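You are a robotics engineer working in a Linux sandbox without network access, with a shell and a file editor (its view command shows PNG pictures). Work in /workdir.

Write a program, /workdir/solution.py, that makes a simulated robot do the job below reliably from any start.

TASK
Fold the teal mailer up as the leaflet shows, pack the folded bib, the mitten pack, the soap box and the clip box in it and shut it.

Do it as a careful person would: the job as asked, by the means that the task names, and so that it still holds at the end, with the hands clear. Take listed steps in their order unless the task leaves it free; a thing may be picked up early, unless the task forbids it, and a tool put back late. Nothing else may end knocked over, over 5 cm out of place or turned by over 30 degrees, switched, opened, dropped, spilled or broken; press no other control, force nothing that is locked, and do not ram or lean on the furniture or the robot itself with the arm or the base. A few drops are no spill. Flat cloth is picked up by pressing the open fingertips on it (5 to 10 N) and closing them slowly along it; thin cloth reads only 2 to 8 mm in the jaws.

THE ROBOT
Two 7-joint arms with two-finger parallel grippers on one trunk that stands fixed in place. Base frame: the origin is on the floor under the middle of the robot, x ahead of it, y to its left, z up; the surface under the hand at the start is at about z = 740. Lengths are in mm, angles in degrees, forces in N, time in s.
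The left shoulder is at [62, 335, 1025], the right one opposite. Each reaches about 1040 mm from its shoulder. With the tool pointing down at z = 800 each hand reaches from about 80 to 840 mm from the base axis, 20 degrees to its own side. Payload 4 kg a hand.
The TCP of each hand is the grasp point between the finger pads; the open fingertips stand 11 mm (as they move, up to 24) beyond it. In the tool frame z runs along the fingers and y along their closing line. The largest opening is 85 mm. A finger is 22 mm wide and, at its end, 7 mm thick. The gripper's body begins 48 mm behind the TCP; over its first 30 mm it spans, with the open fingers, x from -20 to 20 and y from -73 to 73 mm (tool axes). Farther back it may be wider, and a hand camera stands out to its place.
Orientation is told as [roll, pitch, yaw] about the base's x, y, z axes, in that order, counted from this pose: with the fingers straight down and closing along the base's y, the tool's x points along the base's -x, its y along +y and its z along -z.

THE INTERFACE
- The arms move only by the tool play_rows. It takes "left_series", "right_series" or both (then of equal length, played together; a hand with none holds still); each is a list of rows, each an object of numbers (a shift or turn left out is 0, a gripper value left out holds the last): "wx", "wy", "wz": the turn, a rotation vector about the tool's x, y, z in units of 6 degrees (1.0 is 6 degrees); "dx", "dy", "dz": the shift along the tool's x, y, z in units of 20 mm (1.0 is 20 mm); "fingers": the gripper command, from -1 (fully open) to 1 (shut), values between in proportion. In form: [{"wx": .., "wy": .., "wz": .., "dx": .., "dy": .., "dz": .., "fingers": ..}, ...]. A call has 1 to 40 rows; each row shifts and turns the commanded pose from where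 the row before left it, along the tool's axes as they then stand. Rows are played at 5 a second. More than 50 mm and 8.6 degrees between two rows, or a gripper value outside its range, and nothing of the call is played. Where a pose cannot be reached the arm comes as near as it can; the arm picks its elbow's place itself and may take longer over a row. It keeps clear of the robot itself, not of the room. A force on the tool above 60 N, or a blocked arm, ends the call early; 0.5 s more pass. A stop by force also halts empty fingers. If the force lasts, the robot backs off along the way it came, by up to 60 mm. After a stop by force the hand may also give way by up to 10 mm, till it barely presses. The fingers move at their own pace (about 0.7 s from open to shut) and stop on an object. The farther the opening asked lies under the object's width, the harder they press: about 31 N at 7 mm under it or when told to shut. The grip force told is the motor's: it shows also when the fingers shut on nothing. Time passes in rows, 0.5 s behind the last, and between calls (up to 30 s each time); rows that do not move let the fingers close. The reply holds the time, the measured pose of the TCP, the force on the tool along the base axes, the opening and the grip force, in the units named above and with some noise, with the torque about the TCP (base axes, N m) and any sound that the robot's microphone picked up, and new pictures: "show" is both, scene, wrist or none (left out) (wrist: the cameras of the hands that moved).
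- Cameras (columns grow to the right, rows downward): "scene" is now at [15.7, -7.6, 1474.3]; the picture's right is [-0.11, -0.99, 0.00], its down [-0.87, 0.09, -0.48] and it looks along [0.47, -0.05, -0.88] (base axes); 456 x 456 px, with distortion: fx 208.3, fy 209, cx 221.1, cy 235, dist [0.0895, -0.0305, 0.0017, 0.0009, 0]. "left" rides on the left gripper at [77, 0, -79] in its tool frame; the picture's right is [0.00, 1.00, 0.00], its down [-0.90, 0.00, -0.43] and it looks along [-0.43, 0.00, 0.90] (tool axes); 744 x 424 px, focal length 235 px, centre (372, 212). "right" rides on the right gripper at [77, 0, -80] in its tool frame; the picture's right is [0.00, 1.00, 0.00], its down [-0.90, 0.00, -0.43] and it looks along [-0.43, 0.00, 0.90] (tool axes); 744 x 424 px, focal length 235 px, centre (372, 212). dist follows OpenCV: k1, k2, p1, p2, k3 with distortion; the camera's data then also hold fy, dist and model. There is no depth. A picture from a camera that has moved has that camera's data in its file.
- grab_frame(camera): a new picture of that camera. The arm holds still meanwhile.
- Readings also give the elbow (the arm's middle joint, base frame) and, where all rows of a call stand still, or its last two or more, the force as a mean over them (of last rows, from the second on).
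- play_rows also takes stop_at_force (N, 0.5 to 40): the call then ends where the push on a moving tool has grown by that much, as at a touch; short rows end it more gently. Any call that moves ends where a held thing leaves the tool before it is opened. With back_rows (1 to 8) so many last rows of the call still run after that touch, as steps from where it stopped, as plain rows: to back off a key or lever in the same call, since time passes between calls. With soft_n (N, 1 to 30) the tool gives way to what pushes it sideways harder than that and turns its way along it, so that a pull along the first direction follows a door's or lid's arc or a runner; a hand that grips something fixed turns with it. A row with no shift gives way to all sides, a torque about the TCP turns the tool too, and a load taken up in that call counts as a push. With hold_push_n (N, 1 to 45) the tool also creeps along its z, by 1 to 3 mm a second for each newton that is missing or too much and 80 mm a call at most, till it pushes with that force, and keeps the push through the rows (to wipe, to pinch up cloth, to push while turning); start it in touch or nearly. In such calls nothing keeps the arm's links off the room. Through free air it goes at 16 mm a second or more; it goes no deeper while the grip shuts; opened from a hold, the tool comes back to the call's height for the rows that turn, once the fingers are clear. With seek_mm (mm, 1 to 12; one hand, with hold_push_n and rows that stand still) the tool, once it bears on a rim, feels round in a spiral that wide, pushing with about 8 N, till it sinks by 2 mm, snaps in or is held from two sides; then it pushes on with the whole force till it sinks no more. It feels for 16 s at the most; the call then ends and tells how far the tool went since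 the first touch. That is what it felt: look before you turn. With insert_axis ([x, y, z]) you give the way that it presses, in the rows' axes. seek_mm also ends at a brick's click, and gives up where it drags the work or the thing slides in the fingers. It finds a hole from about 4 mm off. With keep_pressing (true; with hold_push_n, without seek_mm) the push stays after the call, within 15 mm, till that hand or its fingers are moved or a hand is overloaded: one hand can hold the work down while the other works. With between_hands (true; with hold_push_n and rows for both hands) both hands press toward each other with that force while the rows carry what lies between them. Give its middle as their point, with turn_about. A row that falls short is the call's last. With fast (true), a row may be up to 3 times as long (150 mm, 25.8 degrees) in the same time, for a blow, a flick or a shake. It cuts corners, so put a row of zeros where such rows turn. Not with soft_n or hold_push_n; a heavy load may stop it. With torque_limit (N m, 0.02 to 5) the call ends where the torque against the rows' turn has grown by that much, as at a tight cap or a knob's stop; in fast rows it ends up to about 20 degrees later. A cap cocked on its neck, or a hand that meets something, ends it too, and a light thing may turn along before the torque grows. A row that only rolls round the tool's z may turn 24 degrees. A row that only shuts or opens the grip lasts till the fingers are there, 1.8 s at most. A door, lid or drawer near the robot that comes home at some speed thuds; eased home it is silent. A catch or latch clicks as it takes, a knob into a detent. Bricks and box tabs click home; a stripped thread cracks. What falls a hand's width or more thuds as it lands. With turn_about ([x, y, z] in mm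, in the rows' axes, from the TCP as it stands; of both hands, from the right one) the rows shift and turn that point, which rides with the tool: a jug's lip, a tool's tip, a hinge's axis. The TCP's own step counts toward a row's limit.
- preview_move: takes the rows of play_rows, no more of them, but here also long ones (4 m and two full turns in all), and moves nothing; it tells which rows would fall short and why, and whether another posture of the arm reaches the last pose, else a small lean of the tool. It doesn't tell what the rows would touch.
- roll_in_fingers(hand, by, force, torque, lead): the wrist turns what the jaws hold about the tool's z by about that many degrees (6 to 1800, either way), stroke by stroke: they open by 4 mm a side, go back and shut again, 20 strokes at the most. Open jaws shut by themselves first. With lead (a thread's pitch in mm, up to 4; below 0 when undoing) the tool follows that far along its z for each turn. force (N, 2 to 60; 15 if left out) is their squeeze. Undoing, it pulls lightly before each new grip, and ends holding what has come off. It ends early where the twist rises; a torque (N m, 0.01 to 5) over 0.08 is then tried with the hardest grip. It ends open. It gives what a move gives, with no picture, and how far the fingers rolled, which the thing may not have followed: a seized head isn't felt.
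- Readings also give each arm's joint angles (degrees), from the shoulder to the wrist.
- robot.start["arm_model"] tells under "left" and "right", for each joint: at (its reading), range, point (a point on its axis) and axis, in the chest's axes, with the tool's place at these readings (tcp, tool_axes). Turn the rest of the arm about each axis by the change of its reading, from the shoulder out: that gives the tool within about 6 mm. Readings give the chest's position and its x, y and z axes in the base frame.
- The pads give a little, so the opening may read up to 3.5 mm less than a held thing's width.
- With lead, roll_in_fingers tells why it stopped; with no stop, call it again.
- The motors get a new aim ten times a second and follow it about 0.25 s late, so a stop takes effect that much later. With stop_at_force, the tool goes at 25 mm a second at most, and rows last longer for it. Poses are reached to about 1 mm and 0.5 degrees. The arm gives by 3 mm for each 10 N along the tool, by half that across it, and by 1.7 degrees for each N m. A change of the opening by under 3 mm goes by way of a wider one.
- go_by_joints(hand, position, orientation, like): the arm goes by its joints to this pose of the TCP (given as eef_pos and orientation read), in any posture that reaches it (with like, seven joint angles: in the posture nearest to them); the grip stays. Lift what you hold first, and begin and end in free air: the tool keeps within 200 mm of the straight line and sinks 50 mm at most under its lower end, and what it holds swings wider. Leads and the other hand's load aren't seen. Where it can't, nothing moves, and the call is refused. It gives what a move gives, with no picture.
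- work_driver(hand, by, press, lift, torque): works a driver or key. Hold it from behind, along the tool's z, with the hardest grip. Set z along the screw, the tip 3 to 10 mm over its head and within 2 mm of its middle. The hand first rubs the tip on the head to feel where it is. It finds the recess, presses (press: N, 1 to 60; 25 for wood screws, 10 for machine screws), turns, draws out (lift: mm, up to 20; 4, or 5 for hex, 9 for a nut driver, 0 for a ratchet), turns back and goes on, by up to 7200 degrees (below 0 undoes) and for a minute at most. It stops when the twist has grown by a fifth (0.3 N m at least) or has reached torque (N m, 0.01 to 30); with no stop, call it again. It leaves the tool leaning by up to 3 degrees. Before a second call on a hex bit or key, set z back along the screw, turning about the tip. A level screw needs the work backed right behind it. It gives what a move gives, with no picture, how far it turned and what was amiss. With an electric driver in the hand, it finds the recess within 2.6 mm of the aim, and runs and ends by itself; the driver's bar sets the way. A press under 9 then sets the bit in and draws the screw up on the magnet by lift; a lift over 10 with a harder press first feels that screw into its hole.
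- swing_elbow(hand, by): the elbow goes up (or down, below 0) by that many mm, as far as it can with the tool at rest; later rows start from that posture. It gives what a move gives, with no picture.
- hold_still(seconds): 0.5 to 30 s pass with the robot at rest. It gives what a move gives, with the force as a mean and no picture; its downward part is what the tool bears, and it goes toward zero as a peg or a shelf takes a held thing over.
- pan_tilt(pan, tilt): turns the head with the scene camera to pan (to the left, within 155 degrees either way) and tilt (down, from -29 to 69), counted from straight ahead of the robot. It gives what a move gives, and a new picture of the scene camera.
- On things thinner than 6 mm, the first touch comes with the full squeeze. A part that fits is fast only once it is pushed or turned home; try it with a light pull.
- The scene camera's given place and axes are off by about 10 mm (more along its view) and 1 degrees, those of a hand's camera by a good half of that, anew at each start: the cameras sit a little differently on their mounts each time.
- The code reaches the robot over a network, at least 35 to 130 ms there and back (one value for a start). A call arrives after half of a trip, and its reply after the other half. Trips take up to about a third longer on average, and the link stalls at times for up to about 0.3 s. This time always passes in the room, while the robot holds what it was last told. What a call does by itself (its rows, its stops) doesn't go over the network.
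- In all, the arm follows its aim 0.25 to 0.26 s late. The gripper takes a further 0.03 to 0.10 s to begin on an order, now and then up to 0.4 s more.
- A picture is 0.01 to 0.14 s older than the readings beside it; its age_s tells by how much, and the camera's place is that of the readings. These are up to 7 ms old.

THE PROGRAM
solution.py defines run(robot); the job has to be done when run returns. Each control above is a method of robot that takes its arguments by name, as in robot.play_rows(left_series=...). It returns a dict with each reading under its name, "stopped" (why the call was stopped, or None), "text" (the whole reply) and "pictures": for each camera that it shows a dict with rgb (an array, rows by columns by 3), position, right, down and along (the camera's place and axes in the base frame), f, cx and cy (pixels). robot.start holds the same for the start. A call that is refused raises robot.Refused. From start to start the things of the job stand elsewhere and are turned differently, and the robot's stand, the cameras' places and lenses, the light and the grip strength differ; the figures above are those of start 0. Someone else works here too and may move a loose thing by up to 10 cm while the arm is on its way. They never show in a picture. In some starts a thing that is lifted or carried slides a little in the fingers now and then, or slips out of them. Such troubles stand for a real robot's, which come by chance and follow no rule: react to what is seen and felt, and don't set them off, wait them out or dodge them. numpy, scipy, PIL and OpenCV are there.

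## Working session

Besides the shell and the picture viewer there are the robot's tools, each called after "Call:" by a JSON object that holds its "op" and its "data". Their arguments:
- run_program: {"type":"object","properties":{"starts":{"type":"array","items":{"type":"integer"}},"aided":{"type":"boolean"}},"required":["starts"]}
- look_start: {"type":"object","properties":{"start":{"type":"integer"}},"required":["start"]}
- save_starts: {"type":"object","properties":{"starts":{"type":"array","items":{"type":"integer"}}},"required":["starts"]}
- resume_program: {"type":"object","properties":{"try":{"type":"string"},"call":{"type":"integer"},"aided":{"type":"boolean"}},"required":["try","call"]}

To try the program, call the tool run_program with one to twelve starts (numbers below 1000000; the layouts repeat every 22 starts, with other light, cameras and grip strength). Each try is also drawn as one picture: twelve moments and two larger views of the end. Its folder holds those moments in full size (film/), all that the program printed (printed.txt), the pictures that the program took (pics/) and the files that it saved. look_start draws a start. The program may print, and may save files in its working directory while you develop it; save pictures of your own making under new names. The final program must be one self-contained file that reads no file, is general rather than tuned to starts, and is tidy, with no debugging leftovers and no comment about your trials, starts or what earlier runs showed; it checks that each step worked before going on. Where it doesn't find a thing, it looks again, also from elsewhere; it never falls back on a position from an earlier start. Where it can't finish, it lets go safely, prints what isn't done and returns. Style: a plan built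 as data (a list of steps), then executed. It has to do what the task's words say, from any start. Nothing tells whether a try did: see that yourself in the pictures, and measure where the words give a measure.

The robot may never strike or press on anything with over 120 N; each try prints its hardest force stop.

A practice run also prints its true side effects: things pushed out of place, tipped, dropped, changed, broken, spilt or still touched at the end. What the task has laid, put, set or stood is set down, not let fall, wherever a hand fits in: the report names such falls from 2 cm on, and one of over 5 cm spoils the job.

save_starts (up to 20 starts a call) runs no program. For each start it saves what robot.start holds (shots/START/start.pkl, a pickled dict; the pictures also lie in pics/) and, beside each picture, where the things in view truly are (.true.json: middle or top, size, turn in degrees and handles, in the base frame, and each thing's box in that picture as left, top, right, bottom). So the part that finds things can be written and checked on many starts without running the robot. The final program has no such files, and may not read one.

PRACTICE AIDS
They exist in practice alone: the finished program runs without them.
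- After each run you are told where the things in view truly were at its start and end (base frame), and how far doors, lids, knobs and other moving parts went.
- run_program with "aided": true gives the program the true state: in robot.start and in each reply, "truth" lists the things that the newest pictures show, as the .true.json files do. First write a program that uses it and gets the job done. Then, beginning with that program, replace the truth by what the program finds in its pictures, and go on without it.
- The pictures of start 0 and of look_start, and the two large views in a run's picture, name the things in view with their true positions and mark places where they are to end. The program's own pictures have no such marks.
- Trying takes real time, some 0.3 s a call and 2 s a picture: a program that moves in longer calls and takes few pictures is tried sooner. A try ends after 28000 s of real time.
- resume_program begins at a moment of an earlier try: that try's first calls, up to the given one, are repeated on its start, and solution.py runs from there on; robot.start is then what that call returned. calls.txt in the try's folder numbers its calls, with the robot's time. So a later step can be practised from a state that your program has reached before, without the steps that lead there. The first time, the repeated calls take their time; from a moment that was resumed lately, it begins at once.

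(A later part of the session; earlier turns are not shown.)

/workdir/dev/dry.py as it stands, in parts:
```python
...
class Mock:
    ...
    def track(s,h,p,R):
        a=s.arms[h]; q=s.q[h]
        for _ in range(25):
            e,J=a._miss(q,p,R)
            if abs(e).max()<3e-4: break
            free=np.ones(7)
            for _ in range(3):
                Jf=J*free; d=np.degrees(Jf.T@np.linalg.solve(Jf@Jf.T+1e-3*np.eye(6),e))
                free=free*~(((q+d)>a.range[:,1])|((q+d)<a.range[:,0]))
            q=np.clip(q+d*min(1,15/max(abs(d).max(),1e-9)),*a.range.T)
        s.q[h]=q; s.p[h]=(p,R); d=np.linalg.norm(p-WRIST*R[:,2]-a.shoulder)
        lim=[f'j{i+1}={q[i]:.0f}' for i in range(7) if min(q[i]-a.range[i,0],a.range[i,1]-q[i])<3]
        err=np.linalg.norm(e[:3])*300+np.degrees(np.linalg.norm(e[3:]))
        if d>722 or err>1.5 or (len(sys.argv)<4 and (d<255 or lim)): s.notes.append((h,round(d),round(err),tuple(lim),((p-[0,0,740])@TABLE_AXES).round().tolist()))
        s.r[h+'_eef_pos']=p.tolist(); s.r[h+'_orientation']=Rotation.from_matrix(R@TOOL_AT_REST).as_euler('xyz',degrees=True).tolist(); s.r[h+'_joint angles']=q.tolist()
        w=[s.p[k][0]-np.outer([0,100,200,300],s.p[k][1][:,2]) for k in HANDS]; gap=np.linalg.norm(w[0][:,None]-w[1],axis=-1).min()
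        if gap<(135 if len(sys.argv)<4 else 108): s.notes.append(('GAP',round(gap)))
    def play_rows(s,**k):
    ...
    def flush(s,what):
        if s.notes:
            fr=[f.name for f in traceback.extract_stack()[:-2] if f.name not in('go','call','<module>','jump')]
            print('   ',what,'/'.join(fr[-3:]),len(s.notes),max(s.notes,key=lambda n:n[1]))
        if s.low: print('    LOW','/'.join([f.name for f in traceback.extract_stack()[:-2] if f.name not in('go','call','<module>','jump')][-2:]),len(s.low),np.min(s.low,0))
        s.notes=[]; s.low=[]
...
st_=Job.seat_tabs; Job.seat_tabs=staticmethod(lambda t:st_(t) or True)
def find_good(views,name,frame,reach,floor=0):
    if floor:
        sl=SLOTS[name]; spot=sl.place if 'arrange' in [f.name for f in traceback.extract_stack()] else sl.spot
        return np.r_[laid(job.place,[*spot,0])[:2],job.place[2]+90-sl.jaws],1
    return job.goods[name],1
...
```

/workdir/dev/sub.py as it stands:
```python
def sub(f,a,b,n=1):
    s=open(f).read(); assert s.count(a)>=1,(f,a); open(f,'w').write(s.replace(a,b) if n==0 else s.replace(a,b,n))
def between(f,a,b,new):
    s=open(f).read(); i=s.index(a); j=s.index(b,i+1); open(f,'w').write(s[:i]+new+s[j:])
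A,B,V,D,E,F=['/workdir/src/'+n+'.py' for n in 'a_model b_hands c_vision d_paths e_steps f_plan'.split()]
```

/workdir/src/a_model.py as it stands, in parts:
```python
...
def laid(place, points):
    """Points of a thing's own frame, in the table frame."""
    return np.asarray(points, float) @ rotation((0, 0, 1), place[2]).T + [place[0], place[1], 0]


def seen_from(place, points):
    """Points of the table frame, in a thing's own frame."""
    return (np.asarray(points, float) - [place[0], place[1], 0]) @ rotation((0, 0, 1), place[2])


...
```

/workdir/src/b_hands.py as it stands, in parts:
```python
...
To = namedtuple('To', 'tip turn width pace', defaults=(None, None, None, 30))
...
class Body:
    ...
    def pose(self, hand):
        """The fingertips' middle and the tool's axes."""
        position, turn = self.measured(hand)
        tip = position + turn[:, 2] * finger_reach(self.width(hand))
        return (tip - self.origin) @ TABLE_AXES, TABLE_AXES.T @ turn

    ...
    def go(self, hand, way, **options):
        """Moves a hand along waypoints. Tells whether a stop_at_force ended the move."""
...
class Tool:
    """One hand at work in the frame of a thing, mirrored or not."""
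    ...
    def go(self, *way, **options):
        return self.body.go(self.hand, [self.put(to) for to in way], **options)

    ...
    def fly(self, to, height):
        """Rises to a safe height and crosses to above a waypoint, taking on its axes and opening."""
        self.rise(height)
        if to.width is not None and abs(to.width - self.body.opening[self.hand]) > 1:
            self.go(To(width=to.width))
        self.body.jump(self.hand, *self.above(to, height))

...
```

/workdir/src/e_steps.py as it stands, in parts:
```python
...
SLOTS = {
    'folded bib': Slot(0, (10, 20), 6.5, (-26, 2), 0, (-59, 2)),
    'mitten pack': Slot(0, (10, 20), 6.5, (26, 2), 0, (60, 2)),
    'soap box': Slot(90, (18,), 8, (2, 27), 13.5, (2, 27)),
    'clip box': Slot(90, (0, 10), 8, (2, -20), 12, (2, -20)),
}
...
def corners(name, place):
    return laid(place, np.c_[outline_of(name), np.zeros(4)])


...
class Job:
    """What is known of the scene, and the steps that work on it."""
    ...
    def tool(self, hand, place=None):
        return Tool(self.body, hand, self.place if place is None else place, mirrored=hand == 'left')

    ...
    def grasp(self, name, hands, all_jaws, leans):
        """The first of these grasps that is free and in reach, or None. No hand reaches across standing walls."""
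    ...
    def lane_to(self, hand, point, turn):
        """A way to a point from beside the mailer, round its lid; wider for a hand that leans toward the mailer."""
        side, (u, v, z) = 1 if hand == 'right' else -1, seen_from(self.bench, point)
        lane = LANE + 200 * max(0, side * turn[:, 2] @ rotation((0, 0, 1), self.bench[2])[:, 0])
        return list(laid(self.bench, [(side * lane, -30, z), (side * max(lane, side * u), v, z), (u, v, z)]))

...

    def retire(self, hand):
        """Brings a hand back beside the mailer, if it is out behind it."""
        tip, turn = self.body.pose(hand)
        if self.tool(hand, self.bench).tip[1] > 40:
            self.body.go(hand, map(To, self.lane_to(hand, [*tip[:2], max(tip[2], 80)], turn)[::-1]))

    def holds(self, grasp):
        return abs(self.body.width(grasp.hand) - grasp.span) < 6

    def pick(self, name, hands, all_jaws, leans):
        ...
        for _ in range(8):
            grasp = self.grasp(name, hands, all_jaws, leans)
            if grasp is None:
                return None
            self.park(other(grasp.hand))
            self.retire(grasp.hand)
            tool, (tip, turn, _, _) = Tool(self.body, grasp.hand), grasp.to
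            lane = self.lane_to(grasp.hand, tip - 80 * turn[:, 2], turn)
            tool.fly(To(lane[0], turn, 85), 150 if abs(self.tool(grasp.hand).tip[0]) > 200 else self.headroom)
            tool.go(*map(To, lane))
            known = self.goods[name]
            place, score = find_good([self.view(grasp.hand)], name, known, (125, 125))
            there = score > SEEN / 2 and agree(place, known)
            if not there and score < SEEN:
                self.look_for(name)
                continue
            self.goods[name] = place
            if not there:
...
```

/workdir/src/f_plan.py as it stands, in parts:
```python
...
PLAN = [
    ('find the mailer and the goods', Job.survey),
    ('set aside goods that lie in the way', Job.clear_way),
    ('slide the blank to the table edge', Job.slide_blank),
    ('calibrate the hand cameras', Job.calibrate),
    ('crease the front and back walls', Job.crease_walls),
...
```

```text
truly, parts that move: teal mailer right wall top turns from 90 (shut) to 0 (open) degrees: 0 at the start, -0.1 to 99.4 on the way, 90.2 at the end; teal mailer right inner wall turns from 90 (shut) to 0 (open) degrees: 0 at the start, 0 to 109.6 on the way, 89.2 at the end; teal mailer right outer wall turns from 90 (shut) to 0 (open) degrees: -0 at the start, -0 to 90.3 on the way, 89.6 at the end; teal mailer right front ear turns from 90 (shut) to 0 (open) degrees: -0 at the start, -0 to 156 on the way, 89.5 at the end; teal mailer right back ear turns from 90 (shut) to 0 (open) degrees: 0 at the start, -46.4 to 150 on the way, 89.5 at the end; teal mailer front wall turns from 90 (shut) to 0 (open) degrees: 0 at the start, 0 to 88.9 on the way, 85.3 at the end; teal mailer right lid wing turns from 90 (shut) to 0 (open) degrees: 0 at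 the start, 0 to 150.8 on the way, 89.5 at the end; teal mailer back wall turns from 90 (shut) to 0 (open) degrees: -0 at the start, -0 to 152.5 on the way, 91.2 at the end
done 2048s

start 267: the program ran to its end; ended at 1891 s after 543 calls; force stops 0; side effects: none; picture: runs/089_start267/film.png
truly, at the start (base frame, mm): teal mailer middle [507.0, -370.0, 741.0], turned -140.0 degrees; folded bib middle [701.0, -105.0, 748.0], turned -30.0 degrees; teal mailer inside top [510.0, -373.0, 743.0], turned -140.0 degrees; mitten pack middle [888.0, -422.0, 748.0], turned 55.0 degrees; soap box middle [205.0, -693.0, 749.0], turned 28.0 degrees; clip box middle [278.0, -568.0, 748.0], turned 51.0 degrees; teal mailer right back ear middle [467.0, -521.0, 741.0], turned to 0.0 degrees (shut 90.0, open 0.0); teal mailer right inner wall middle [350.0, -500.0, 741.0], turned to 0.0 degrees (shut 90.0, open 0.0); teal mailer right wall top middle [376.0, -478.0, 741.0], turned to 0.0 degrees (shut 90.0, open 0.0); teal mailer right outer wall middle [403.0, -456.0, 741.0], turned to -0.0 degrees (shut 90.0, open 0.0); teal mailer right lid wing middle [535.0, -585.0, 741.0], turned to 0.0 degrees (shut 90.0, open 0.0); teal mailer left front ear middle [547.0, -219.0, 741.0], turned to -0.0 degrees (shut 90.0, open 0.0); teal mailer right front ear middle [352.0, -381.0, 741.0], turned to -0.0 degrees (shut 90.0, open 0.0); teal mailer front wall middle [449.0, -299.0, 741.0], turned to 0.0 degrees (shut 90.0, open 0.0); teal mailer back wall middle [566.0, -441.0, 741.0], turned to -0.0 degrees (shut 90.0, open 0.0); teal mailer lid middle [624.0, -511.0, 741.0], turned to -0.0 degrees (shut 90.0, open 0.0)
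truly, at the end (base frame, mm): teal mailer middle [572.0, -224.0, 741.0], turned -90.0 degrees; folded bib middle [578.0, -164.0, 751.0], turned -180.0 degrees; teal mailer inside top [576.0, -224.0, 743.0], turned -90.0 degrees; mitten pack middle [573.0, -285.0, 751.0], turned -180.0 degrees; soap box middle [600.0, -226.0, 752.0], turned 90.0 degrees; clip box middle [553.0, -226.0, 751.0], turned 90.0 degrees; teal mailer left wall top middle [572.0, -124.0, 805.0], turned to 89.4 degrees (shut 90.0, open 0.0); teal mailer right wall top middle [572.0, -325.0, 805.0], turned to 87.7 degrees (shut 90.0, open 0.0); teal mailer left outer wall middle [572.0, -121.0, 773.0], turned to 89.6 degrees (shut 90.0, open 0.0); teal mailer right outer wall middle [572.0, -328.0, 773.0], turned to 89.6 degrees (shut 90.0, open 0.0); teal mailer left lid wing middle [572.0, -134.0, 779.0], turned to 93.8 degrees (shut 90.0, open 0.0); teal mailer right front ear middle [536.0, -325.0, 773.0], turned to 89.5 degrees (shut 90.0, open 0.0); teal mailer right lid wing middle [572.0, -315.0, 779.0], turned to 93.3 degrees (shut 90.0, open 0.0); teal mailer right inner wall middle [572.0, -321.0, 774.0], turned to 91.7 degrees (shut 90.0, open 0.0); teal mailer lid middle [572.0, -224.0, 802.0], turned to 91.0 degrees (shut 90.0, open 0.0); mailer leaflet middle [629.0, -864.0, 873.0], turned -121.0 degrees
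truly, parts that move: teal mailer right back ear turns from 90 (shut) to 0 (open) degrees: 0 at the start, -44.8 to 151 on the way, 89.5 at the end; teal mailer right inner wall turns from 90 (shut) to 0 (open) degrees: 0 at the start, 0 to 110.1 on the way, 91.7 at the end; teal mailer right wall top turns from 90 (shut) to 0 (open) degrees: 0 at the start, -0.1 to 99.5 on the way, 87.7 at the end; teal mailer right outer wall turns from 90 (shut) to 0 (open) degrees: -0 at the start, -0 to 90.4 on the way, 89.6 at the end; teal mailer right lid wing turns from 90 (shut) to 0 (open) degrees: 0 at the start, 0 to 156.9 on the way, 93.3 at the end; teal mailer left front ear turns from 90 (shut) to 0 (open) degrees: -0 at the start, -0 to 152.4 on the way, 89.7 at the end; teal mailer right front ear turns from 90 (shut) to 0 (open) degrees: -0 at the start, -0 to 149.3 on the way, 89.5 at the end; teal mailer front wall turns from 90 (shut) to 0 (open) degrees: 0 at the start, 0 to 89.6 on the way, 86.6 at the end
done 2085s

start 289: the program ran to its end; ended at 1145 s after 317 calls; force stops 0; side effects: none; picture: runs/089_start289/film.png
truly, at the start (base frame, mm): teal mailer middle [507.0, -370.0, 741.0], turned -140.0 degrees; folded bib middle [701.0, -105.0, 748.0], turned -30.0 degrees; teal mailer inside top [510.0, -373.0, 743.0], turned -140.0 degrees; mitten pack middle [888.0, -422.0, 748.0], turned 55.0 degrees; soap box middle [205.0, -693.0, 749.0], turned 28.0 degrees; clip box middle [278.0, -568.0, 748.0], turned 51.0 degrees; teal mailer right back ear middle [467.0, -521.0, 741.0], turned to 0.0 degrees (shut 90.0, open 0.0); teal mailer right inner wall middle [350.0, -500.0, 741.0], turned to 0.0 degrees (shut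 90.0, open 0.0); teal mailer right wall top middle [376.0, -478.0, 741.0], turned to 0.0 degrees (shut 90.0, open 0.0); teal mailer right lid wing middle [535.0, -585.0, 741.0], turned to 0.0 degrees (shut 90.0, open 0.0); teal mailer right outer wall middle [403.0, -456.0, 741.0], turned to -0.0 degrees (shut 90.0, open 0.0); teal mailer left front ear middle [547.0, -219.0, 741.0], turned to -0.0 degrees (shut 90.0, open 0.0); teal mailer back wall middle [566.0, -441.0, 741.0], turned to -0.0 degrees (shut 90.0, open 0.0); teal mailer right front ear middle [352.0, -381.0, 741.0], turned to -0.0 degrees (shut 90.0, open 0.0); teal mailer lid middle [624.0, -511.0, 741.0], turned to -0.0 degrees (shut 90.0, open 0.0); teal mailer front wall middle [449.0, -299.0, 741.0], turned to 0.0 degrees (shut 90.0, open 0.0)
truly, at the end (base frame, mm): teal mailer middle [554.0, -246.0, 741.0], turned -90.0 degrees; folded bib middle [523.0, -552.0, 748.0], turned -36.0 degrees; teal mailer inside top [558.0, -246.0, 743.0], turned -90.0 degrees; mitten pack middle [888.0, -422.0, 748.0], turned 55.0 degrees; clip box middle [278.0, -568.0, 748.0], turned 51.0 degrees; teal mailer right lid wing middle [617.0, -361.0, 864.0], turned to 0.1 degrees (shut 90.0, open 0.0); teal mailer tuck flap middle [619.0, -246.0, 950.0], turned to 0.7 degrees (shut 90.0, open 0.0); teal mailer left lid wing middle [617.0, -130.0, 864.0], turned to 0.1 degrees (shut 90.0, open 0.0); teal mailer right wall top middle [553.0, -346.0, 805.0], turned to 90.0 degrees (shut 90.0, open 0.0); teal mailer lid middle [617.0, -246.0, 863.0], turned to 0.1 degrees (shut 90.0, open 0.0); teal mailer left wall top middle [554.0, -145.0, 805.0], turned to 90.2 degrees (shut 90.0, open 0.0); teal mailer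 right outer wall middle [553.0, -349.0, 773.0], turned to 89.6 degrees (shut 90.0, open 0.0); teal mailer right inner wall middle [553.0, -342.0, 774.0], turned to 89.3 degrees (shut 90.0, open 0.0); teal mailer left outer wall middle [554.0, -142.0, 773.0], turned to 89.6 degrees (shut 90.0, open 0.0); teal mailer left inner wall middle [554.0, -149.0, 773.0], turned to 89.2 degrees (shut 90.0, open 0.0); teal mailer left front ear middle [520.0, -145.0, 772.0], turned to 89.5 degrees (shut 90.0, open 0.0)
truly, parts that move: teal mailer right back ear turns from 90 (shut) to 0 (open) degrees: 0 at the start, -44.8 to 150.9 on the way, 89.5 at the end; teal mailer right inner wall turns from 90 (shut) to 0 (open) degrees: 0 at the start, 0 to 110 on the way, 89.3 at the end; teal mailer right wall top turns from 90 (shut) to 0 (open) degrees: 0 at the start, 0 to 99.5 on the way, 90 at the end; teal mailer right lid wing turns from 90 (shut) to 0 (open) degrees: 0 at the start, 0 to 0.2 on the way, 0.1 at the end; teal mailer right outer wall turns from 90 (shut) to 0 (open) degrees: -0 at the start, -0 to 90.4 on the way, 89.6 at the end; teal mailer left front ear turns from 90 (shut) to 0 (open) degrees: -0 at the start, -0 to 150.9 on the way, 89.5 at the end; teal mailer back wall turns from 90 (shut) to 0 (open) degrees: -0 at the start, -0 to 152.1 on the way, 88.4 at the end; teal mailer right front ear turns from 90 (shut) to 0 (open) degrees: -0 at the start, -0 to 152.8 on the way, 89.5 at the end
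18 pack the folded bib TROUBLE the right hand cannot reach where it should go

start 147: the program ran to its end; ended at 1425 s after 494 calls; force stops 0; side effects: none; picture: runs/089_start147/film.png
truly, at the start (base frame, mm): teal mailer middle [599.0, -8.0, 741.0], turned -79.0 degrees; folded bib middle [540.0, 315.0, 748.0], turned -66.0 degrees; teal mailer inside top [603.0, -7.0, 743.0], turned -79.0 degrees; mitten pack middle [716.0, 288.0, 748.0], turned 34.0 degrees; soap box middle [568.0, -337.0, 749.0], turned -130.0 degrees; clip box middle [762.0, -401.0, 748.0], turned -69.0 degrees; teal mailer left inner wall middle [561.0, 193.0, 741.0], turned to 0.0 degrees (shut 90.0, open 0.0); teal mailer left wall top middle [568.0, 159.0, 741.0], turned to 0.0 degrees (shut 90.0, open 0.0); teal mailer right front ear middle [533.0, -149.0, 741.0], turned to -0.0 degrees (shut 90.0, open 0.0); teal mailer left outer wall middle [574.0, 125.0, 741.0], turned to -0.0 degrees (shut 90.0, open 0.0); teal mailer left front ear middle [486.0, 100.0, 741.0], turned to -0.0 degrees (shut 90.0, open 0.0); teal mailer right inner wall middle [636.0, -208.0, 741.0], turned to 0.0 degrees (shut 90.0, open 0.0); teal mailer right wall top middle [630.0, -175.0, 741.0], turned to 0.0 degrees (shut 90.0, open 0.0); teal mailer right outer wall middle [624.0, -140.0, 741.0], turned to -0.0 degrees (shut 90.0, open 0.0); teal mailer left back ear middle [665.0, 134.0, 741.0], turned to 0.0 degrees (shut 90.0, open 0.0); teal mailer front wall middle [509.0, -25.0, 741.0], turned to 0.0 degrees (shut 90.0, open 0.0)
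truly, at the end (base frame, mm): teal mailer middle [532.0, -28.0, 741.0], turned -91.0 degrees; folded bib middle [542.0, 31.0, 751.0], turned 176.0 degrees; teal mailer inside top [536.0, -28.0, 743.0], turned -91.0 degrees; mitten pack middle [536.0, -89.0, 751.0], turned 0.0 degrees; soap box middle [562.0, -28.0, 752.0], turned -91.0 degrees; clip box middle [515.0, -30.0, 751.0], turned -91.0 degrees; teal mailer left wall top middle [533.0, 72.0, 805.0], turned to 90.1 degrees (shut 90.0, open 0.0); teal mailer right wall top middle [531.0, -129.0, 804.0], turned to 91.5 degrees (shut 90.0, open 0.0); teal mailer left outer wall middle [533.0, 75.0, 773.0], turned to 89.6 degrees (shut 90.0, open 0.0); teal mailer right outer wall middle [531.0, -132.0, 773.0], turned to 89.6 degrees (shut 90.0, open 0.0); teal mailer right lid wing middle [531.0, -119.0, 779.0], turned to 93.1 degrees (shut 90.0, open 0.0); teal mailer left lid wing middle [534.0, 62.0, 779.0], turned to 94.4 degrees (shut 90.0, open 0.0); teal mailer right front ear middle [496.0, -128.0, 773.0], turned to 89.5 degrees (shut 90.0, open 0.0); teal mailer right inner wall middle [531.0, -125.0, 773.0], turned to 87.8 degrees (shut 90.0, open 0.0); teal mailer right back ear middle [564.0, -129.0, 771.0], turned to 89.5 degrees (shut 90.0, open 0.0); teal mailer lid middle [532.0, -28.0, 802.0], turned to 91.0 degrees (shut 90.0, open 0.0)
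truly, parts that move: teal mailer left inner wall turns from 90 (shut) to 0 (open) degrees: 0 at the start, 0 to 106.8 on the way, 89.2 at the end; teal mailer left wall top turns from 90 (shut) to 0 (open) degrees: 0 at the start, -0.5 to 99.1 on the way, 90.1 at the end; teal mailer right front ear turns from 90 (shut) to 0 (open) degrees: -0 at the start, -0 to 152.7 on the way, 89.5 at the end; teal mailer left outer wall turns from 90 (shut) to 0 (open) degrees: -0 at the start, -0.3 to 90.4 on the way, 89.6 at the end; teal mailer left front ear turns from 90 (shut) to 0 (open) degrees: -0 at the start, -0 to 151.7 on the way, 89.5 at the end; teal mailer right inner wall turns from 90 (shut) to 0 (open) degrees: 0 at the start, 0 to 109.3 on the way, 87.8 at the end; teal mailer right wall top turns from 90 (shut) to 0 (open) degrees: 0 at the start, 0 to 99.2 on the way, 91.5 at the end; teal mailer right outer wall turns from 90 (shut) to 0 (open) degrees: -0 at the start, -0 to 90.4 on the way, 89.6 at the end
done 1558s

start 155: the program ran to its end; ended at 1575 s after 557 calls; force stops 0; side effects: none; picture: runs/089_start155/film.png
truly, at the start (base frame, mm): teal mailer middle [592.0, -10.0, 741.0], turned -126.0 degrees; folded bib middle [777.0, 320.0, 748.0], turned -109.0 degrees; teal mailer inside top [596.0, -13.0, 743.0], turned -126.0 degrees; mitten pack middle [556.0, 374.0, 748.0], turned -51.0 degrees; soap box middle [564.0, -260.0, 749.0], turned -29.0 degrees; clip box middle [558.0, -346.0, 748.0], turned -23.0 degrees; teal mailer left front ear middle [593.0, 146.0, 741.0], turned to -0.0 degrees (shut 90.0, open 0.0); teal mailer front wall middle [518.0, 43.0, 741.0], turned to 0.0 degrees (shut 90.0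, open 0.0); teal mailer left outer wall middle [671.0, 99.0, 741.0], turned to -0.0 degrees (shut 90.0, open 0.0); teal mailer left wall top middle [691.0, 128.0, 741.0], turned to 0.0 degrees (shut 90.0, open 0.0); teal mailer left inner wall middle [711.0, 156.0, 741.0], turned to 0.0 degrees (shut 90.0, open 0.0); teal mailer right inner wall middle [474.0, -176.0, 741.0], turned to 0.0 degrees (shut 90.0, open 0.0); teal mailer right wall top middle [494.0, -149.0, 741.0], turned to 0.0 degrees (shut 90.0, open 0.0); teal mailer right outer wall middle [514.0, -120.0, 741.0], turned to -0.0 degrees (shut 90.0, open 0.0); teal mailer right front ear middle [445.0, -61.0, 741.0], turned to -0.0 degrees (shut 90.0, open 0.0); teal mailer right back ear middle [592.0, -166.0, 741.0], turned to 0.0 degrees (shut 90.0, open 0.0)
truly, at the end (base frame, mm): teal mailer middle [515.0, 18.0, 741.0], turned -90.0 degrees; folded bib middle [520.0, 76.0, 751.0], turned 180.0 degrees; teal mailer inside top [519.0, 18.0, 743.0], turned -90.0 degrees; mitten pack middle [518.0, -43.0, 751.0], turned 180.0 degrees; soap box middle [542.0, 17.0, 752.0], turned 90.0 degrees; clip box middle [493.0, 16.0, 751.0], turned 90.0 degrees; teal mailer left wall top middle [515.0, 118.0, 804.0], turned to 92.7 degrees (shut 90.0, open 0.0); teal mailer right wall top middle [515.0, -82.0, 805.0], turned to 89.4 degrees (shut 90.0, open 0.0); teal mailer left outer wall middle [515.0, 122.0, 773.0], turned to 89.6 degrees (shut 90.0, open 0.0); teal mailer right outer wall middle [515.0, -85.0, 773.0], turned to 89.6 degrees (shut 90.0, open 0.0); teal mailer left lid wing middle [515.0, 108.0, 779.0], turned to 95.6 degrees (shut 90.0, open 0.0); teal mailer right lid wing middle [515.0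, -72.0, 779.0], turned to 93.6 degrees (shut 90.0, open 0.0); teal mailer left inner wall middle [515.0, 115.0, 773.0], turned to 86.7 degrees (shut 90.0, open 0.0); teal mailer right inner wall middle [515.0, -78.0, 774.0], turned to 89.9 degrees (shut 90.0, open 0.0); teal mailer right front ear middle [481.0, -82.0, 772.0], turned to 89.5 degrees (shut 90.0, open 0.0); teal mailer right back ear middle [548.0, -82.0, 771.0], turned to 89.5 degrees (shut 90.0, open 0.0)
truly, parts that move: teal mailer left front ear turns from 90 (shut) to 0 (open) degrees: -0 at the start, -0 to 152.5 on the way, 89.6 at the end; teal mailer front wall turns from 90 (shut) to 0 (open) degrees: 0 at the start, 0 to 90.3 on the way, 89.1 at the end; teal mailer left outer wall turns from 90 (shut) to 0 (open) degrees: -0 at the start, -1.1 to 90.4 on the way, 89.6 at the end; teal mailer left wall top turns from 90 (shut) to 0 (open) degrees: 0 at the start, -0.5 to 99.5 on the way, 92.7 at the end; teal mailer left inner wall turns from 90 (shut) to 0 (open) degrees: 0 at the start, 0 to 99.2 on the way, 86.7 at the end; teal mailer right inner wall turns from 90 (shut) to 0 (open) degrees: 0 at the start, 0 to 107.9 on the way, 89.9 at the end; teal mailer right wall top turns from 90 (shut) to 0 (open) degrees: 0 at the start, -0.1 to 99.5 on the way, 89.4 at the end; teal mailer right outer wall turns from 90 (shut) to 0 (open) degrees: -0 at the start, -0 to 90.3 on the way, 89.6 at the end
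done 1741s

start 153: the program ran to its end; ended at 1649 s after 588 calls; force stops 0; side effects: none; picture: runs/089_start153/film.png
truly, at the start (base frame, mm): teal mailer middle [506.0, -135.0, 741.0], turned -82.0 degrees; folded bib middle [402.0, 174.0, 748.0], turned -82.0 degrees; teal mailer inside top [510.0, -134.0, 743.0], turned -82.0 degrees; mitten pack middle [562.0, 287.0, 748.0], turned 49.0 degrees; soap box middle [472.0, -468.0, 749.0], turned -4.0 degrees; clip box middle [672.0, -353.0, 748.0], turned -4.0 degrees; teal mailer right inner wall middle [535.0, -337.0, 741.0], turned to 0.0 degrees (shut 90.0, open 0.0); teal mailer right wall top middle [530.0, -303.0, 741.0], turned to 0.0 degrees (shut 90.0, open 0.0); teal mailer right outer wall middle [525.0, -268.0, 741.0], turned to -0.0 degrees (shut 90.0, open 0.0); teal mailer right front ear middle [434.0, -273.0, 741.0], turned to -0.0 degrees (shut 90.0, open 0.0); teal mailer right back ear middle [614.0, -248.0, 741.0], turned to 0.0 degrees (shut 90.0, open 0.0); teal mailer left inner wall middle [478.0, 67.0, 741.0], turned to 0.0 degrees (shut 90.0, open 0.0); teal mailer left wall top middle [482.0, 33.0, 741.0], turned to 0.0 degrees (shut 90.0, open 0.0); teal mailer left back ear middle [578.0, 4.0, 741.0], turned to 0.0 degrees (shut 90.0, open 0.0); teal mailer left outer wall middle [487.0, -1.0, 741.0], turned to -0.0 degrees (shut 90.0, open 0.0); teal mailer left lid wing middle [672.0, 5.0, 741.0], turned to 0.0 degrees (shut 90.0, open 0.0)
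truly, at the end (base frame, mm): teal mailer middle [513.0, -11.0, 741.0], turned -91.0 degrees; folded bib middle [524.0, 49.0, 751.0], turned 178.0 degrees; teal mailer inside top [517.0, -11.0, 743.0], turned -91.0 degrees; mitten pack middle [514.0, -68.0, 751.0], turned -1.0 degrees; soap box middle [542.0, -12.0, 752.0], turned 87.0 degrees; clip box middle [494.0, -10.0, 751.0], turned 87.0 degrees; teal mailer left wall top middle [515.0, 89.0, 805.0], turned to 89.4 degrees (shut 90.0, open 0.0); teal mailer right wall top middle [510.0, -111.0, 805.0], turned to 89.8 degrees (shut 90.0, open 0.0); teal mailer left outer wall middle [515.0, 93.0, 773.0], turned to 89.6 degrees (shut 90.0, open 0.0); teal mailer right outer wall middle [510.0, -115.0, 773.0], turned to 89.6 degrees (shut 90.0, open 0.0); teal mailer left lid wing middle [515.0, 79.0, 779.0], turned to 94.9 degrees (shut 90.0, open 0.0); teal mailer right lid wing middle [511.0, -103.0, 779.0], turned to 89.0 degrees (shut 90.0, open 0.0); teal mailer right front ear middle [475.0, -110.0, 773.0], turned to 89.5 degrees (shut 90.0, open 0.0); teal mailer right inner wall middle [510.0, -107.0, 774.0], turned to 89.5 degrees (shut 90.0, open 0.0); teal mailer lid middle [513.0, -11.0, 802.0], turned to 91.0 degrees (shut 90.0, open 0.0); teal mailer back wall middle [573.0, -12.0, 773.0], turned to 91.2 degrees (shut 90.0, open 0.0)
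truly, parts that move: teal mailer right inner wall turns from 90 (shut) to 0 (open) degrees: 0 at the start, 0 to 109.5 on the way, 89.5 at the end; teal mailer right wall top turns from 90 (shut) to 0 (open) degrees: 0 at the start, -0.1 to 98.9 on the way, 89.8 at the end; teal mailer right outer wall turns from 90 (shut) to 0 (open) degrees: -0 at the start, -0 to 90.3 on the way, 89.6 at the end; teal mailer right front ear turns from 90 (shut) to 0 (open) degrees: -0 at the start, -0 to 154 on the way, 89.5 at the end; teal mailer right back ear turns from 90 (shut) to 0 (open) degrees: 0 at the start, -27.8 to 151.5 on the way, 89.5 at the end; teal mailer left inner wall turns from 90 (shut) to 0 (open) degrees: 0 at the start, 0 to 106 on the way, 90 at the end; teal mailer left wall top turns from 90 (shut) to 0 (open) degrees: 0 at the start, -0.4 to 98.9 on the way, 89.4 at the end; teal mailer left back ear turns from 90 (shut) to 0 (open) degrees: 0 at the start, -27.8 to 141.8 on the way, 89.5 at the end
done 1714s

start 140: the program ran to its end; ended at 1439 s after 493 calls; force stops 0; side effects: none; picture: runs/089_start140/film.png
truly, at the start (base frame, mm): teal mailer middle [610.0, -25.0, 741.0], turned -86.0 degrees; folded bib middle [503.0, 356.0, 748.0], turned -126.0 degrees; teal mailer inside top [614.0, -25.0, 743.0], turned -86.0 degrees; mitten pack middle [809.0, 230.0, 748.0], turned -75.0 degrees; soap box middle [599.0, -396.0, 749.0], turned -94.0 degrees; clip box middle [498.0, -325.0, 748.0], turned -127.0 degrees; teal mailer right front ear middle [528.0, -158.0, 741.0], turned to -0.0 degrees (shut 90.0, open 0.0); teal mailer right wall top middle [621.0, -195.0, 741.0], turned to 0.0 degrees (shut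 90.0, open 0.0); teal mailer right outer wall middle [619.0, -160.0, 741.0], turned to -0.0 degrees (shut 90.0, open 0.0); teal mailer right inner wall middle [624.0, -229.0, 741.0], turned to 0.0 degrees (shut 90.0, open 0.0); teal mailer front wall middle [518.0, -31.0, 741.0], turned to 0.0 degrees (shut 90.0, open 0.0); teal mailer right back ear middle [709.0, -146.0, 741.0], turned to 0.0 degrees (shut 90.0, open 0.0); teal mailer left front ear middle [511.0, 95.0, 741.0], turned to -0.0 degrees (shut 90.0, open 0.0); teal mailer back wall middle [702.0, -19.0, 741.0], turned to -0.0 degrees (shut 90.0, open 0.0); teal mailer left inner wall middle [596.0, 178.0, 741.0], turned to 0.0 degrees (shut 90.0, open 0.0); teal mailer left wall top middle [598.0, 144.0, 741.0], turned to 0.0 degrees (shut 90.0, open 0.0)
truly, at the end (base frame, mm): teal mailer middle [517.0, -6.0, 741.0], turned -90.0 degrees; folded bib middle [524.0, 54.0, 751.0], turned -180.0 degrees; teal mailer inside top [521.0, -6.0, 743.0], turned -90.0 degrees; mitten pack middle [520.0, -69.0, 751.0], turned 180.0 degrees; soap box middle [546.0, -10.0, 752.0], turned 90.0 degrees; clip box middle [499.0, -6.0, 751.0], turned -91.0 degrees; teal mailer left wall top middle [517.0, 94.0, 804.0], turned to 90.9 degrees (shut 90.0, open 0.0); teal mailer right wall top middle [516.0, -106.0, 805.0], turned to 88.9 degrees (shut 90.0, open 0.0); teal mailer left outer wall middle [517.0, 97.0, 773.0], turned to 89.6 degrees (shut 90.0, open 0.0); teal mailer right outer wall middle [516.0, -110.0, 773.0], turned to 89.6 degrees (shut 90.0, open 0.0); teal mailer left lid wing middle [517.0, 84.0, 779.0], turned to 94.9 degrees (shut 90.0, open 0.0); teal mailer left inner wall middle [517.0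, 90.0, 773.0], turned to 88.5 degrees (shut 90.0, open 0.0); teal mailer right inner wall middle [516.0, -103.0, 774.0], turned to 90.4 degrees (shut 90.0, open 0.0); teal mailer right lid wing middle [517.0, -96.0, 779.0], turned to 95.3 degrees (shut 90.0, open 0.0); teal mailer right front ear middle [482.0, -106.0, 773.0], turned to 89.5 degrees (shut 90.0, open 0.0); teal mailer lid middle [517.0, -6.0, 802.0], turned to 91.0 degrees (shut 90.0, open 0.0)
truly, parts that move: teal mailer right front ear turns from 90 (shut) to 0 (open) degrees: -0 at the start, -0 to 151 on the way, 89.5 at the end; teal mailer right wall top turns from 90 (shut) to 0 (open) degrees: 0 at the start, 0 to 99.4 on the way, 88.9 at the end; teal mailer right outer wall turns from 90 (shut) to 0 (open) degrees: -0 at the start, -0 to 90.4 on the way, 89.6 at the end; teal mailer right inner wall turns from 90 (shut) to 0 (open) degrees: 0 at the start, 0 to 109.5 on the way, 90.4 at the end; teal mailer front wall turns from 90 (shut) to 0 (open) degrees: 0 at the start, 0 to 89.9 on the way, 87.5 at the end; teal mailer right back ear turns from 90 (shut) to 0 (open) degrees: 0 at the start, -50.5 to 151.5 on the way, 89.5 at the end; teal mailer left front ear turns from 90 (shut) to 0 (open) degrees: -0 at the start, -0 to 152.1 on the way, 89.6 at the end; teal mailer back wall turns from 90 (shut) to 0 (open) degrees: -0 at the start, -0 to 153.7 on the way, 91.2 at the end
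done 1547s

start 144: the program ran to its end; ended at 1548 s after 532 calls; force stops 0; side effects: none; picture: runs/089_start144/film.png
truly, at the start (base frame, mm): teal mailer middle [559.0, 204.0, 741.0], turned -146.0 degrees; folded bib middle [683.0, 436.0, 748.0], turned -172.0 degrees; teal mailer inside top [561.0, 201.0, 743.0], turned -146.0 degrees; mitten pack middle [444.0, 435.0, 748.0], turned 61.0 degrees; soap box middle [659.0, -159.0, 749.0], turned 112.0 degrees; clip box middle [465.0, -91.0, 748.0], turned -60.0 degrees; teal mailer front wall middle [507.0, 280.0, 741.0], turned to 0.0 degrees (shut 90.0, open 0.0); teal mailer left front ear middle [613.0, 351.0, 741.0], turned to -0.0 degrees (shut 90.0, open 0.0); teal mailer right inner wall middle [389.0, 90.0, 741.0], turned to 0.0 degrees (shut 90.0, open 0.0); teal mailer right front ear middle [403.0, 208.0, 741.0], turned to -0.0 degrees (shut 90.0, open 0.0); teal mailer right wall top middle [418.0, 109.0, 741.0], turned to -0.0 degrees (shut 90.0, open 0.0); teal mailer right back ear middle [504.0, 58.0, 741.0], turned to 0.0 degrees (shut 90.0, open 0.0); teal mailer left outer wall middle [670.0, 280.0, 741.0], turned to -0.0 degrees (shut 90.0, open 0.0); teal mailer right outer wall middle [447.0, 129.0, 741.0], turned to -0.0 degrees (shut 90.0, open 0.0); teal mailer left wall top middle [699.0, 299.0, 741.0], turned to 0.0 degrees (shut 90.0, open 0.0); teal mailer right lid wing middle [566.0, -12.0, 741.0], turned to 0.0 degrees (shut 90.0, open 0.0)
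truly, at the end (base frame, mm): teal mailer middle [516.0, -4.0, 741.0], turned -90.0 degrees; folded bib middle [521.0, 52.0, 751.0], turned -1.0 degrees; teal mailer inside top [520.0, -4.0, 743.0], turned -90.0 degrees; mitten pack middle [521.0, -65.0, 751.0], turned 0.0 degrees; soap box middle [545.0, -6.0, 752.0], turned 90.0 degrees; clip box middle [497.0, -5.0, 751.0], turned -90.0 degrees; teal mailer left wall top middle [515.0, 96.0, 804.0], turned to 92.4 degrees (shut 90.0, open 0.0); teal mailer right wall top middle [517.0, -104.0, 805.0], turned to 90.1 degrees (shut 90.0, open 0.0); teal mailer left outer wall middle [515.0, 99.0, 773.0], turned to 89.6 degrees (shut 90.0, open 0.0); teal mailer right outer wall middle [517.0, -108.0, 773.0], turned to 89.6 degrees (shut 90.0, open 0.0); teal mailer left lid wing middle [515.0, 86.0, 779.0], turned to 93.4 degrees (shut 90.0, open 0.0); teal mailer left inner wall middle [515.0, 92.0, 773.0], turned to 86.9 degrees (shut 90.0, open 0.0); teal mailer right lid wing middle [517.0, -95.0, 779.0], turned to 94.2 degrees (shut 90.0, open 0.0); teal mailer right front ear middle [482.0, -105.0, 773.0], turned to 89.5 degrees (shut 90.0, open 0.0); teal mailer right inner wall middle [517.0, -101.0, 773.0], turned to 89.3 degrees (shut 90.0, open 0.0); blue plug middle [582.0, -505.0, 746.0], turned -90.0 degrees
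truly, parts that move: teal mailer front wall turns from 90 (shut) to 0 (open) degrees: 0 at the start, 0 to 90.2 on the way, 87.5 at the end; teal mailer left front ear turns from 90 (shut) to 0 (open) degrees: -0 at the start, -0 to 151.4 on the way, 89.6 at the end; teal mailer right inner wall turns from 90 (shut) to 0 (open) degrees: 0 at the start, 0 to 109.6 on the way, 89.3 at the end; teal mailer right front ear turns from 90 (shut) to 0 (open) degrees: -0 at the start, -0 to 154.2 on the way, 89.5 at the end; teal mailer right wall top turns from 90 (shut) to 0 (open) degrees: -0 at the start, -0 to 99.4 on the way, 90.1 at the end; teal mailer right back ear turns from 90 (shut) to 0 (open) degrees: 0 at the start, -45.2 to 147.9 on the way, 89.5 at the end; teal mailer left outer wall turns from 90 (shut) to 0 (open) degrees: -0 at the start, -0.3 to 90.4 on the way, 89.6 at the end; teal mailer right outer wall turns from 90 (shut) to 0 (open) degrees: -0 at the start, -0 to 90.4 on the way, 89.6 at the end
done 1736s
```

```bash
cd /workdir; sed -n '/STEP 18/,$p' runs/089_start289/log.txt | cut -c1-260 | tail -26; echo; grep "as far as\|left the tool" runs/089*/log.txt | sed 's/runs.089_start//; s/log.txt://; s/F\[[^]]*\]//g; s/hand out of reach, approached as far as the arm can//; s/; the commanded pose.*//' | cut -c1-190
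```

```text
STEP 18 pack the folded bib call 290 real 1283s
292 1076s go_b l tip[310.2   0.6 289.5] F[ 0.4 -0.4 -0.1] w85.0 j7 46 oF[ 0.4 -0.   0.1] 
293 1080s go_b r tip[304.9 -30.1 289. ] F[ 0.1  1.1 -0.9] w85.2 j7 92 oF[-0.1 -1.   0.8] 
294 1083s play r tip[425.7  12.2  85.3] F[-0.6  0.1 -0.4] w85.2 j7 96 oF[ 0.3  0.1 -0.3] 
   295 GOOD folded bib [686.1 567.4 179.5] 0.61 err[-3.9  0.4  0.5]
296 1084s play r tip[436.8  11.3  36.8] F[ 0.7 -0.6  0.7] w62.2 j7 94 oF[0.4 1.  0.1] 
297 1086s play r tip[441.7  11.5   6.9] F[-0.2  0.2  0.3] w62.2 j7 94 oF[-1.1 -0.7 -0.6] 
298 1087s play r tip[442.5  11.7   6.4] F[ 0.6 -0.1 -0.4] w44.5 j7 94 oF[0.3 0.  0.3] 
299 1088s play r tip[442.4  11.6   6.4] F[-1.2 -0.6 -0.6] w43.9 j7 94 oF[0.9 0.6 0.4] 
300 1090s play r tip[433.4  11.7  51. ] F[-0.2 -0.2  0.6] w43.9 j7 94 oF[ 0.1 -0.1 -0.8] 
301 1092s play r tip[304.9 -30.5  51.2] F[-0.1  0.3 -0.5] w43.9 j7 77 oF[-0.1 -0.1  0. ] 
302 1097s play r tip[304.5 -31.3  77.8] F[-0.1 -0.3  0.4] w0.1 j7 -40 oF[-0.2 -0.1  0.7] stopped in row 23 (right hand): the held thing left the tool; the commanded pose is now the measured one
303 1101s play r tip[305.2 -30.5  97.2] F[ 0.2  0.1 -0.4] w0.1 j7 -124 oF[ 0.  -0.4  0.3] 
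304 1103s play r tip[304.6 -30.8 286.8] F[-0.6  0.4  0. ] w0.1 j7 -137 oF[-0.7  0.4  0.1] 
305 1104s play r tip[305.2 -31.4 288.4] F[-0.9  0.1  0.5] w85.2 j7 -136 oF[ 0.2  0.2 -0.3] 
306 1120s go_b r tip[ -0.1   6.9 289.1] F[-0.1  0.7 -0.3] w84.8 j7 155 oF[-0.3 -0.2  0.2] 
   307 FIT True sup 0.87/302 [244.5 553.9   0.3] err[-1.5 -0.1  0.3] t0 Li=-1/0 (0.5s)
   307 GOOD folded bib None 0.00 err
308 1126s go_b l tip[475.1 -73.8 309.5] F[-0.1  0.2  0.6] w85.0 j7 153 oF[ 0.2  0.9 -0.2] 
309 1128s go_b r tip[-14.6 -77.4 309.5] F[-0.5 -0.4  0.1] w84.8 j7 153 oF[-0.2 -0.  -0.1] 
312 1132s go_b l tip[473.7 125.2 290.2] F[0.1 0.6 0. ] w85.0 j7 155 oF[-0.4  0.  -0.2] 
313 1135s go_b r tip[-14.1 122.8 290.2] F[0.  0.3 0.3] w84.8 j7 156 oF[-0.1  0.4  0.9] 
   315 GOOD folded bib [545.8 518.9  54.8] 0.63 err[-6.2 -4.1  0.8]
316 1142s go_b l tip[309.9   0.1 290.3] F[-0.4 -0.  -1.1] w85.0 j7 45 oF[-0.5  0.2  0. ] 
317 1145s play r tip[241.6 121.3 288.3] F[-0.3 -0.5  0. ] w84.8 j7 176 oF[ 0.3 -0.4 -0.7] right hand out of reach, approached as far as the arm can: row 11 (row 11: joint 6, 7 at its end (1 is at the shoulder); short by 30.0 mm and 0.0 degrees)
TROUBLE the right hand cannot reach where it should go

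140/15 36s play r tip[ -40.9 -123.2   20.2]  w85.1 j7 119 o stopped in row 3 (right hand): the held thing left the tool
140/305 951s play l tip[299.7  -4.8  43.6]  w0.0 j7 94 o stopped in row 8 (left hand): the held thing left the tool
147/17 35s play r tip[  2.8 -56.2  19.9]  w85.5 j7 126 o stopped in row 3 (right hand): the held thing left the tool
147/26 52s play r tip[127.1 -28.5  22.3]  w85.3 j7 58 o stopped in row 3 (right hand): the held thing left the tool
147/35 68s play r tip[ 5.1 22.  23.2]  w85.1 j7 127 o stopped in row 3 (right hand): the held thing left the tool
153/40 92s play l tip[425.4 -75.2  47.4]  w0.0 j7 99 o stopped in row 11 (left hand): the held thing left the tool
155/16 38s play l tip[ -32.4 -105.8   20.1]  w85.1 j7 120 o stopped in row 3 (left hand): the held thing left the tool
155/26 54s play l tip[15.9 21.3 22.2]  w85.2 j7 122 o stopped in row 3 (left hand): the held thing left the tool
155/36 71s play l tip[125.6 -45.8  21.1]  w85.0 j7 71 o stopped in row 3 (left hand): the held thing left the tool
155/45 88s play l tip[123.9 -43.6  21. ]  w85.2 j7 55 o stopped in row 3 (left hand): the held thing left the tool
155/260 827s play l tip[100.5   1.3  12.6]  w10.4 j7 130 o heard: click, click | stopped in row 13 (left hand): the held thing left the tool
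201/47 195s play r tip[ -59.1 -125.4   13.4]  w85.4 j7 101 o stopped in row 2 (right hand): the held thing left the tool
201/149 533s play l tip[227.4  -8.2  19.4]  w85.0 j7 -93 o stopped in row 3 (left hand): the held thing left the tool
201/555 1799s play r tip[ 35.3 -31.   93.4]  w39.6 j7 16 o stopped in row 12 (right hand): the held thing left the tool
223/62 234s play r tip[ -57.4 -125.6   18.7]  w85.1 j7 101 o stopped in row 3 (right hand): the held thing left the tool
223/70 252s play r tip[-132.3  -21.7   21.2]  w85.3 j7 4 o stopped in row 3 (right hand): the held thing left the tool
223/79 272s play r tip[-5.  23.6 22.4]  w85.2 j7 103 o stopped in row 3 (right hand): the held thing left the tool
267/44 200s play r tip[ -57.6 -124.    22.5]  w85.4 j7 102 o stopped in row 3 (right hand): the held thing left the tool
267/53 219s play r tip[-131.8  -27.3   20.9]  w85.3 j7 5 o stopped in row 3 (right hand): the held thing left the tool
267/61 237s play r tip[-2.7 23.9 22.6]  w85.1 j7 103 o stopped in row 3 (right hand): the held thing left the tool
267/141 552s play l tip[218.7  -7.1  15.4]  w85.0 j7 -93 o stopped in row 3 (left hand): the held thing left the tool
267/525 1839s play r tip[ 34.4 -35.   89.8]  w50.8 j7 21 o stopped in row 14 (right hand): the held thing left the tool
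289/44 194s play r tip[ -57.7 -126.6   18.2]  w85.3 j7 101 o stopped in row 3 (right hand): the held thing left the tool
289/52 212s play r tip[-133.8  -20.    23.7]  w85.0 j7 5 o stopped in row 3 (right hand): the held thing left the tool
289/61 230s play r tip[-4.5 23.6 22.4]  w85.2 j7 103 o stopped in row 3 (right hand): the held thing left the tool
289/138 518s play l tip[223.4 -11.6  12.7]  w85.4 j7 -92 o stopped in row 3 (left hand): the held thing left the tool
289/302 1097s play r tip[304.5 -31.3  77.8]  w0.1 j7 -40 o stopped in row 23 (right hand): the held thing left the tool
289/317 1145s play r tip[241.6 121.3 288.3]  w84.8 j7 176 o right : row 11 (row 11: joint 6, 7 at its end (1 is at the shoulder); short by 30.0 mm and 0.0 degrees)
```

```bash
cd /workdir; python - <<'P'
exec(open('/workdir/dev/sub.py').read())
between(E,"    def retire(self, hand):","    def holds(",'''    def retire(self, hand):
        """Brings a hand back beside the mailer, if it is down behind it."""
        tip, turn = self.body.pose(hand)
        if self.tool(hand, self.bench).tip[1] > 40 and tip[2] < 200:
            self.body.go(hand, map(To, self.lane_to(hand, [*tip[:2], max(tip[2], 80)], turn)[::-1]))

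''')
sub(E,'''            tool.fly(To(lane[0], turn, 85), 150 if abs(self.tool(grasp.hand).tip[0]) > 200 else self.headroom)
''','''            u, v, _ = self.tool(grasp.hand).tip
            tool.fly(To(lane[0], turn, 85), 150 if u > 200 and v < 40 else self.headroom)
''')
s=open('/workdir/dev/dry.py').read()
s=s[:s.index("def find_good(views")]
s=s.replace("if d>722 or err>1.5 or (len(sys.argv)<4 and (d<255 or lim)):","if err>12:").replace("(135 if len(sys.argv)<4 else 108)","105").replace("if s.low: print","if 0: print")
s+='''
rng=np.random.default_rng(int(sys.argv[3])); TRUE=dict(job.goods); CUR={}
def find_good(views,name,frame,reach,floor=0):
    fr=[f.name for f in traceback.extract_stack()]
    if floor:
        if not CUR.get('in'): return None,0
        sl=SLOTS[name]; spot=sl.place if 'arrange' in fr else sl.spot
        return np.r_[laid(job.place,[*spot,0])[:2],job.place[2]+90-sl.jaws],1
    if (abs(seen_from(frame,[*TRUE[name][:2],0])[:2])>reach).any(): return None,0
    return TRUE[name],1
_pick=Job.pick
def pick(s,name,*a): CUR.update(name=name); CUR['in']=False; return _pick(s,name,*a)
Job.pick=pick
_grip=Tool.grip
def grip2(s,width=0): CUR['held']=True; return _grip(s,width)
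Tool.grip=grip2
def drop(hand,noise):
    tip,turn=job.body.pose(hand); TRUE[CUR['name']]=np.r_[tip[:2],np.degrees(np.arctan2(turn[1,0],turn[0,0]))-CUR['jaws']]+noise*rng.normal(0,[8,8,8])
def holds(s,g):
    CUR['jaws']=g.jaws; fr=traceback.extract_stack()[-2]
    if CUR['held'] and rng.random()<0.16:
        CUR['held']=False; drop(g.hand,1); n=CUR['name']; u,v,_=seen_from(s.place,[*TRUE[n][:2],0])
        if s.locked and abs(u)<100:
            u=(1 if g.hand=='right' else -1)*(107+np.ptp(corners(n,TRUE[n]-s.place)[:,0])/2+max(0,rng.uniform(-30,120))); v=-u*np.sign(u)/10
            TRUE[n][:2]=laid(s.place,[u,v,0])[:2]
        print('  slip',n,fr.name,round(u),round(v),'edge',round(seen_from(s.edge,[*TRUE[n][:2],0])[1]))
    return CUR['held']
Job.holds=holds
_sd=Job.set_down
def sd(s,tool,tip):
    _sd(s,tool,tip); drop(tool.hand,0); CUR['in']=traceback.extract_stack()[-2].name=='pack'
Job.set_down=sd
_dr=Job.drag
def dr(s,tool,top,end): _dr(s,tool,top,end); TRUE[CUR['name']]=TRUE[CUR['name']]+np.r_[(tool.axes@[12,0,0])[:2],0]
Job.drag=dr
for i,(what,step,*a) in list(enumerate(PLAN))[1:22]:
    try: step(job,*a)
    except Trouble as e: print(i,'TROUBLE',e); break
'''
open('/workdir/dev/dryslip.py','w').write(s)
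P
nproc; rm -f /tmp/ds_*; (for s in 1 2 3 4 5 6 7 8; do echo "3 0 $s"; done; for l in 0 1 2 4 8 10 12 15 17 21; do echo "$l 410 $((l+20))"; done) | OMP_NUM_THREADS=1 timeout 550 xargs -P 6 -I{} sh -c 'python dev/dryslip.py {} > "/tmp/ds_$(echo {} | tr " " _)" 2>&1'; for f in /tmp/ds_*; do echo "$f slips $(grep -c slip\  $f)"; grep -B1 -v "  slip" $f | cut -c1-170 | head -8; done
```

```text
2
/tmp/ds_0_410_20 slips 9
/tmp/ds_10_410_30 slips 1
  slip folded bib pack -286 -32 edge 68
18 TROUBLE the folded bib is out of reach, or there is no room to set it aside
/tmp/ds_12_410_32 slips 4
/tmp/ds_15_410_35 slips 3
/tmp/ds_17_410_37 slips 11
/tmp/ds_1_410_21 slips 2
/tmp/ds_21_410_41 slips 1
/tmp/ds_2_410_22 slips 4
/tmp/ds_3_0_1 slips 8
/tmp/ds_3_0_2 slips 4
/tmp/ds_3_0_3 slips 3
  slip folded bib pick 227 -110 edge 19
1 TROUBLE the folded bib is not to be found
/tmp/ds_3_0_4 slips 0
/tmp/ds_3_0_5 slips 5
/tmp/ds_3_0_6 slips 6
/tmp/ds_3_0_7 slips 3
/tmp/ds_3_0_8 slips 6
/tmp/ds_4_410_24 slips 5
/tmp/ds_8_410_28 slips 6
```

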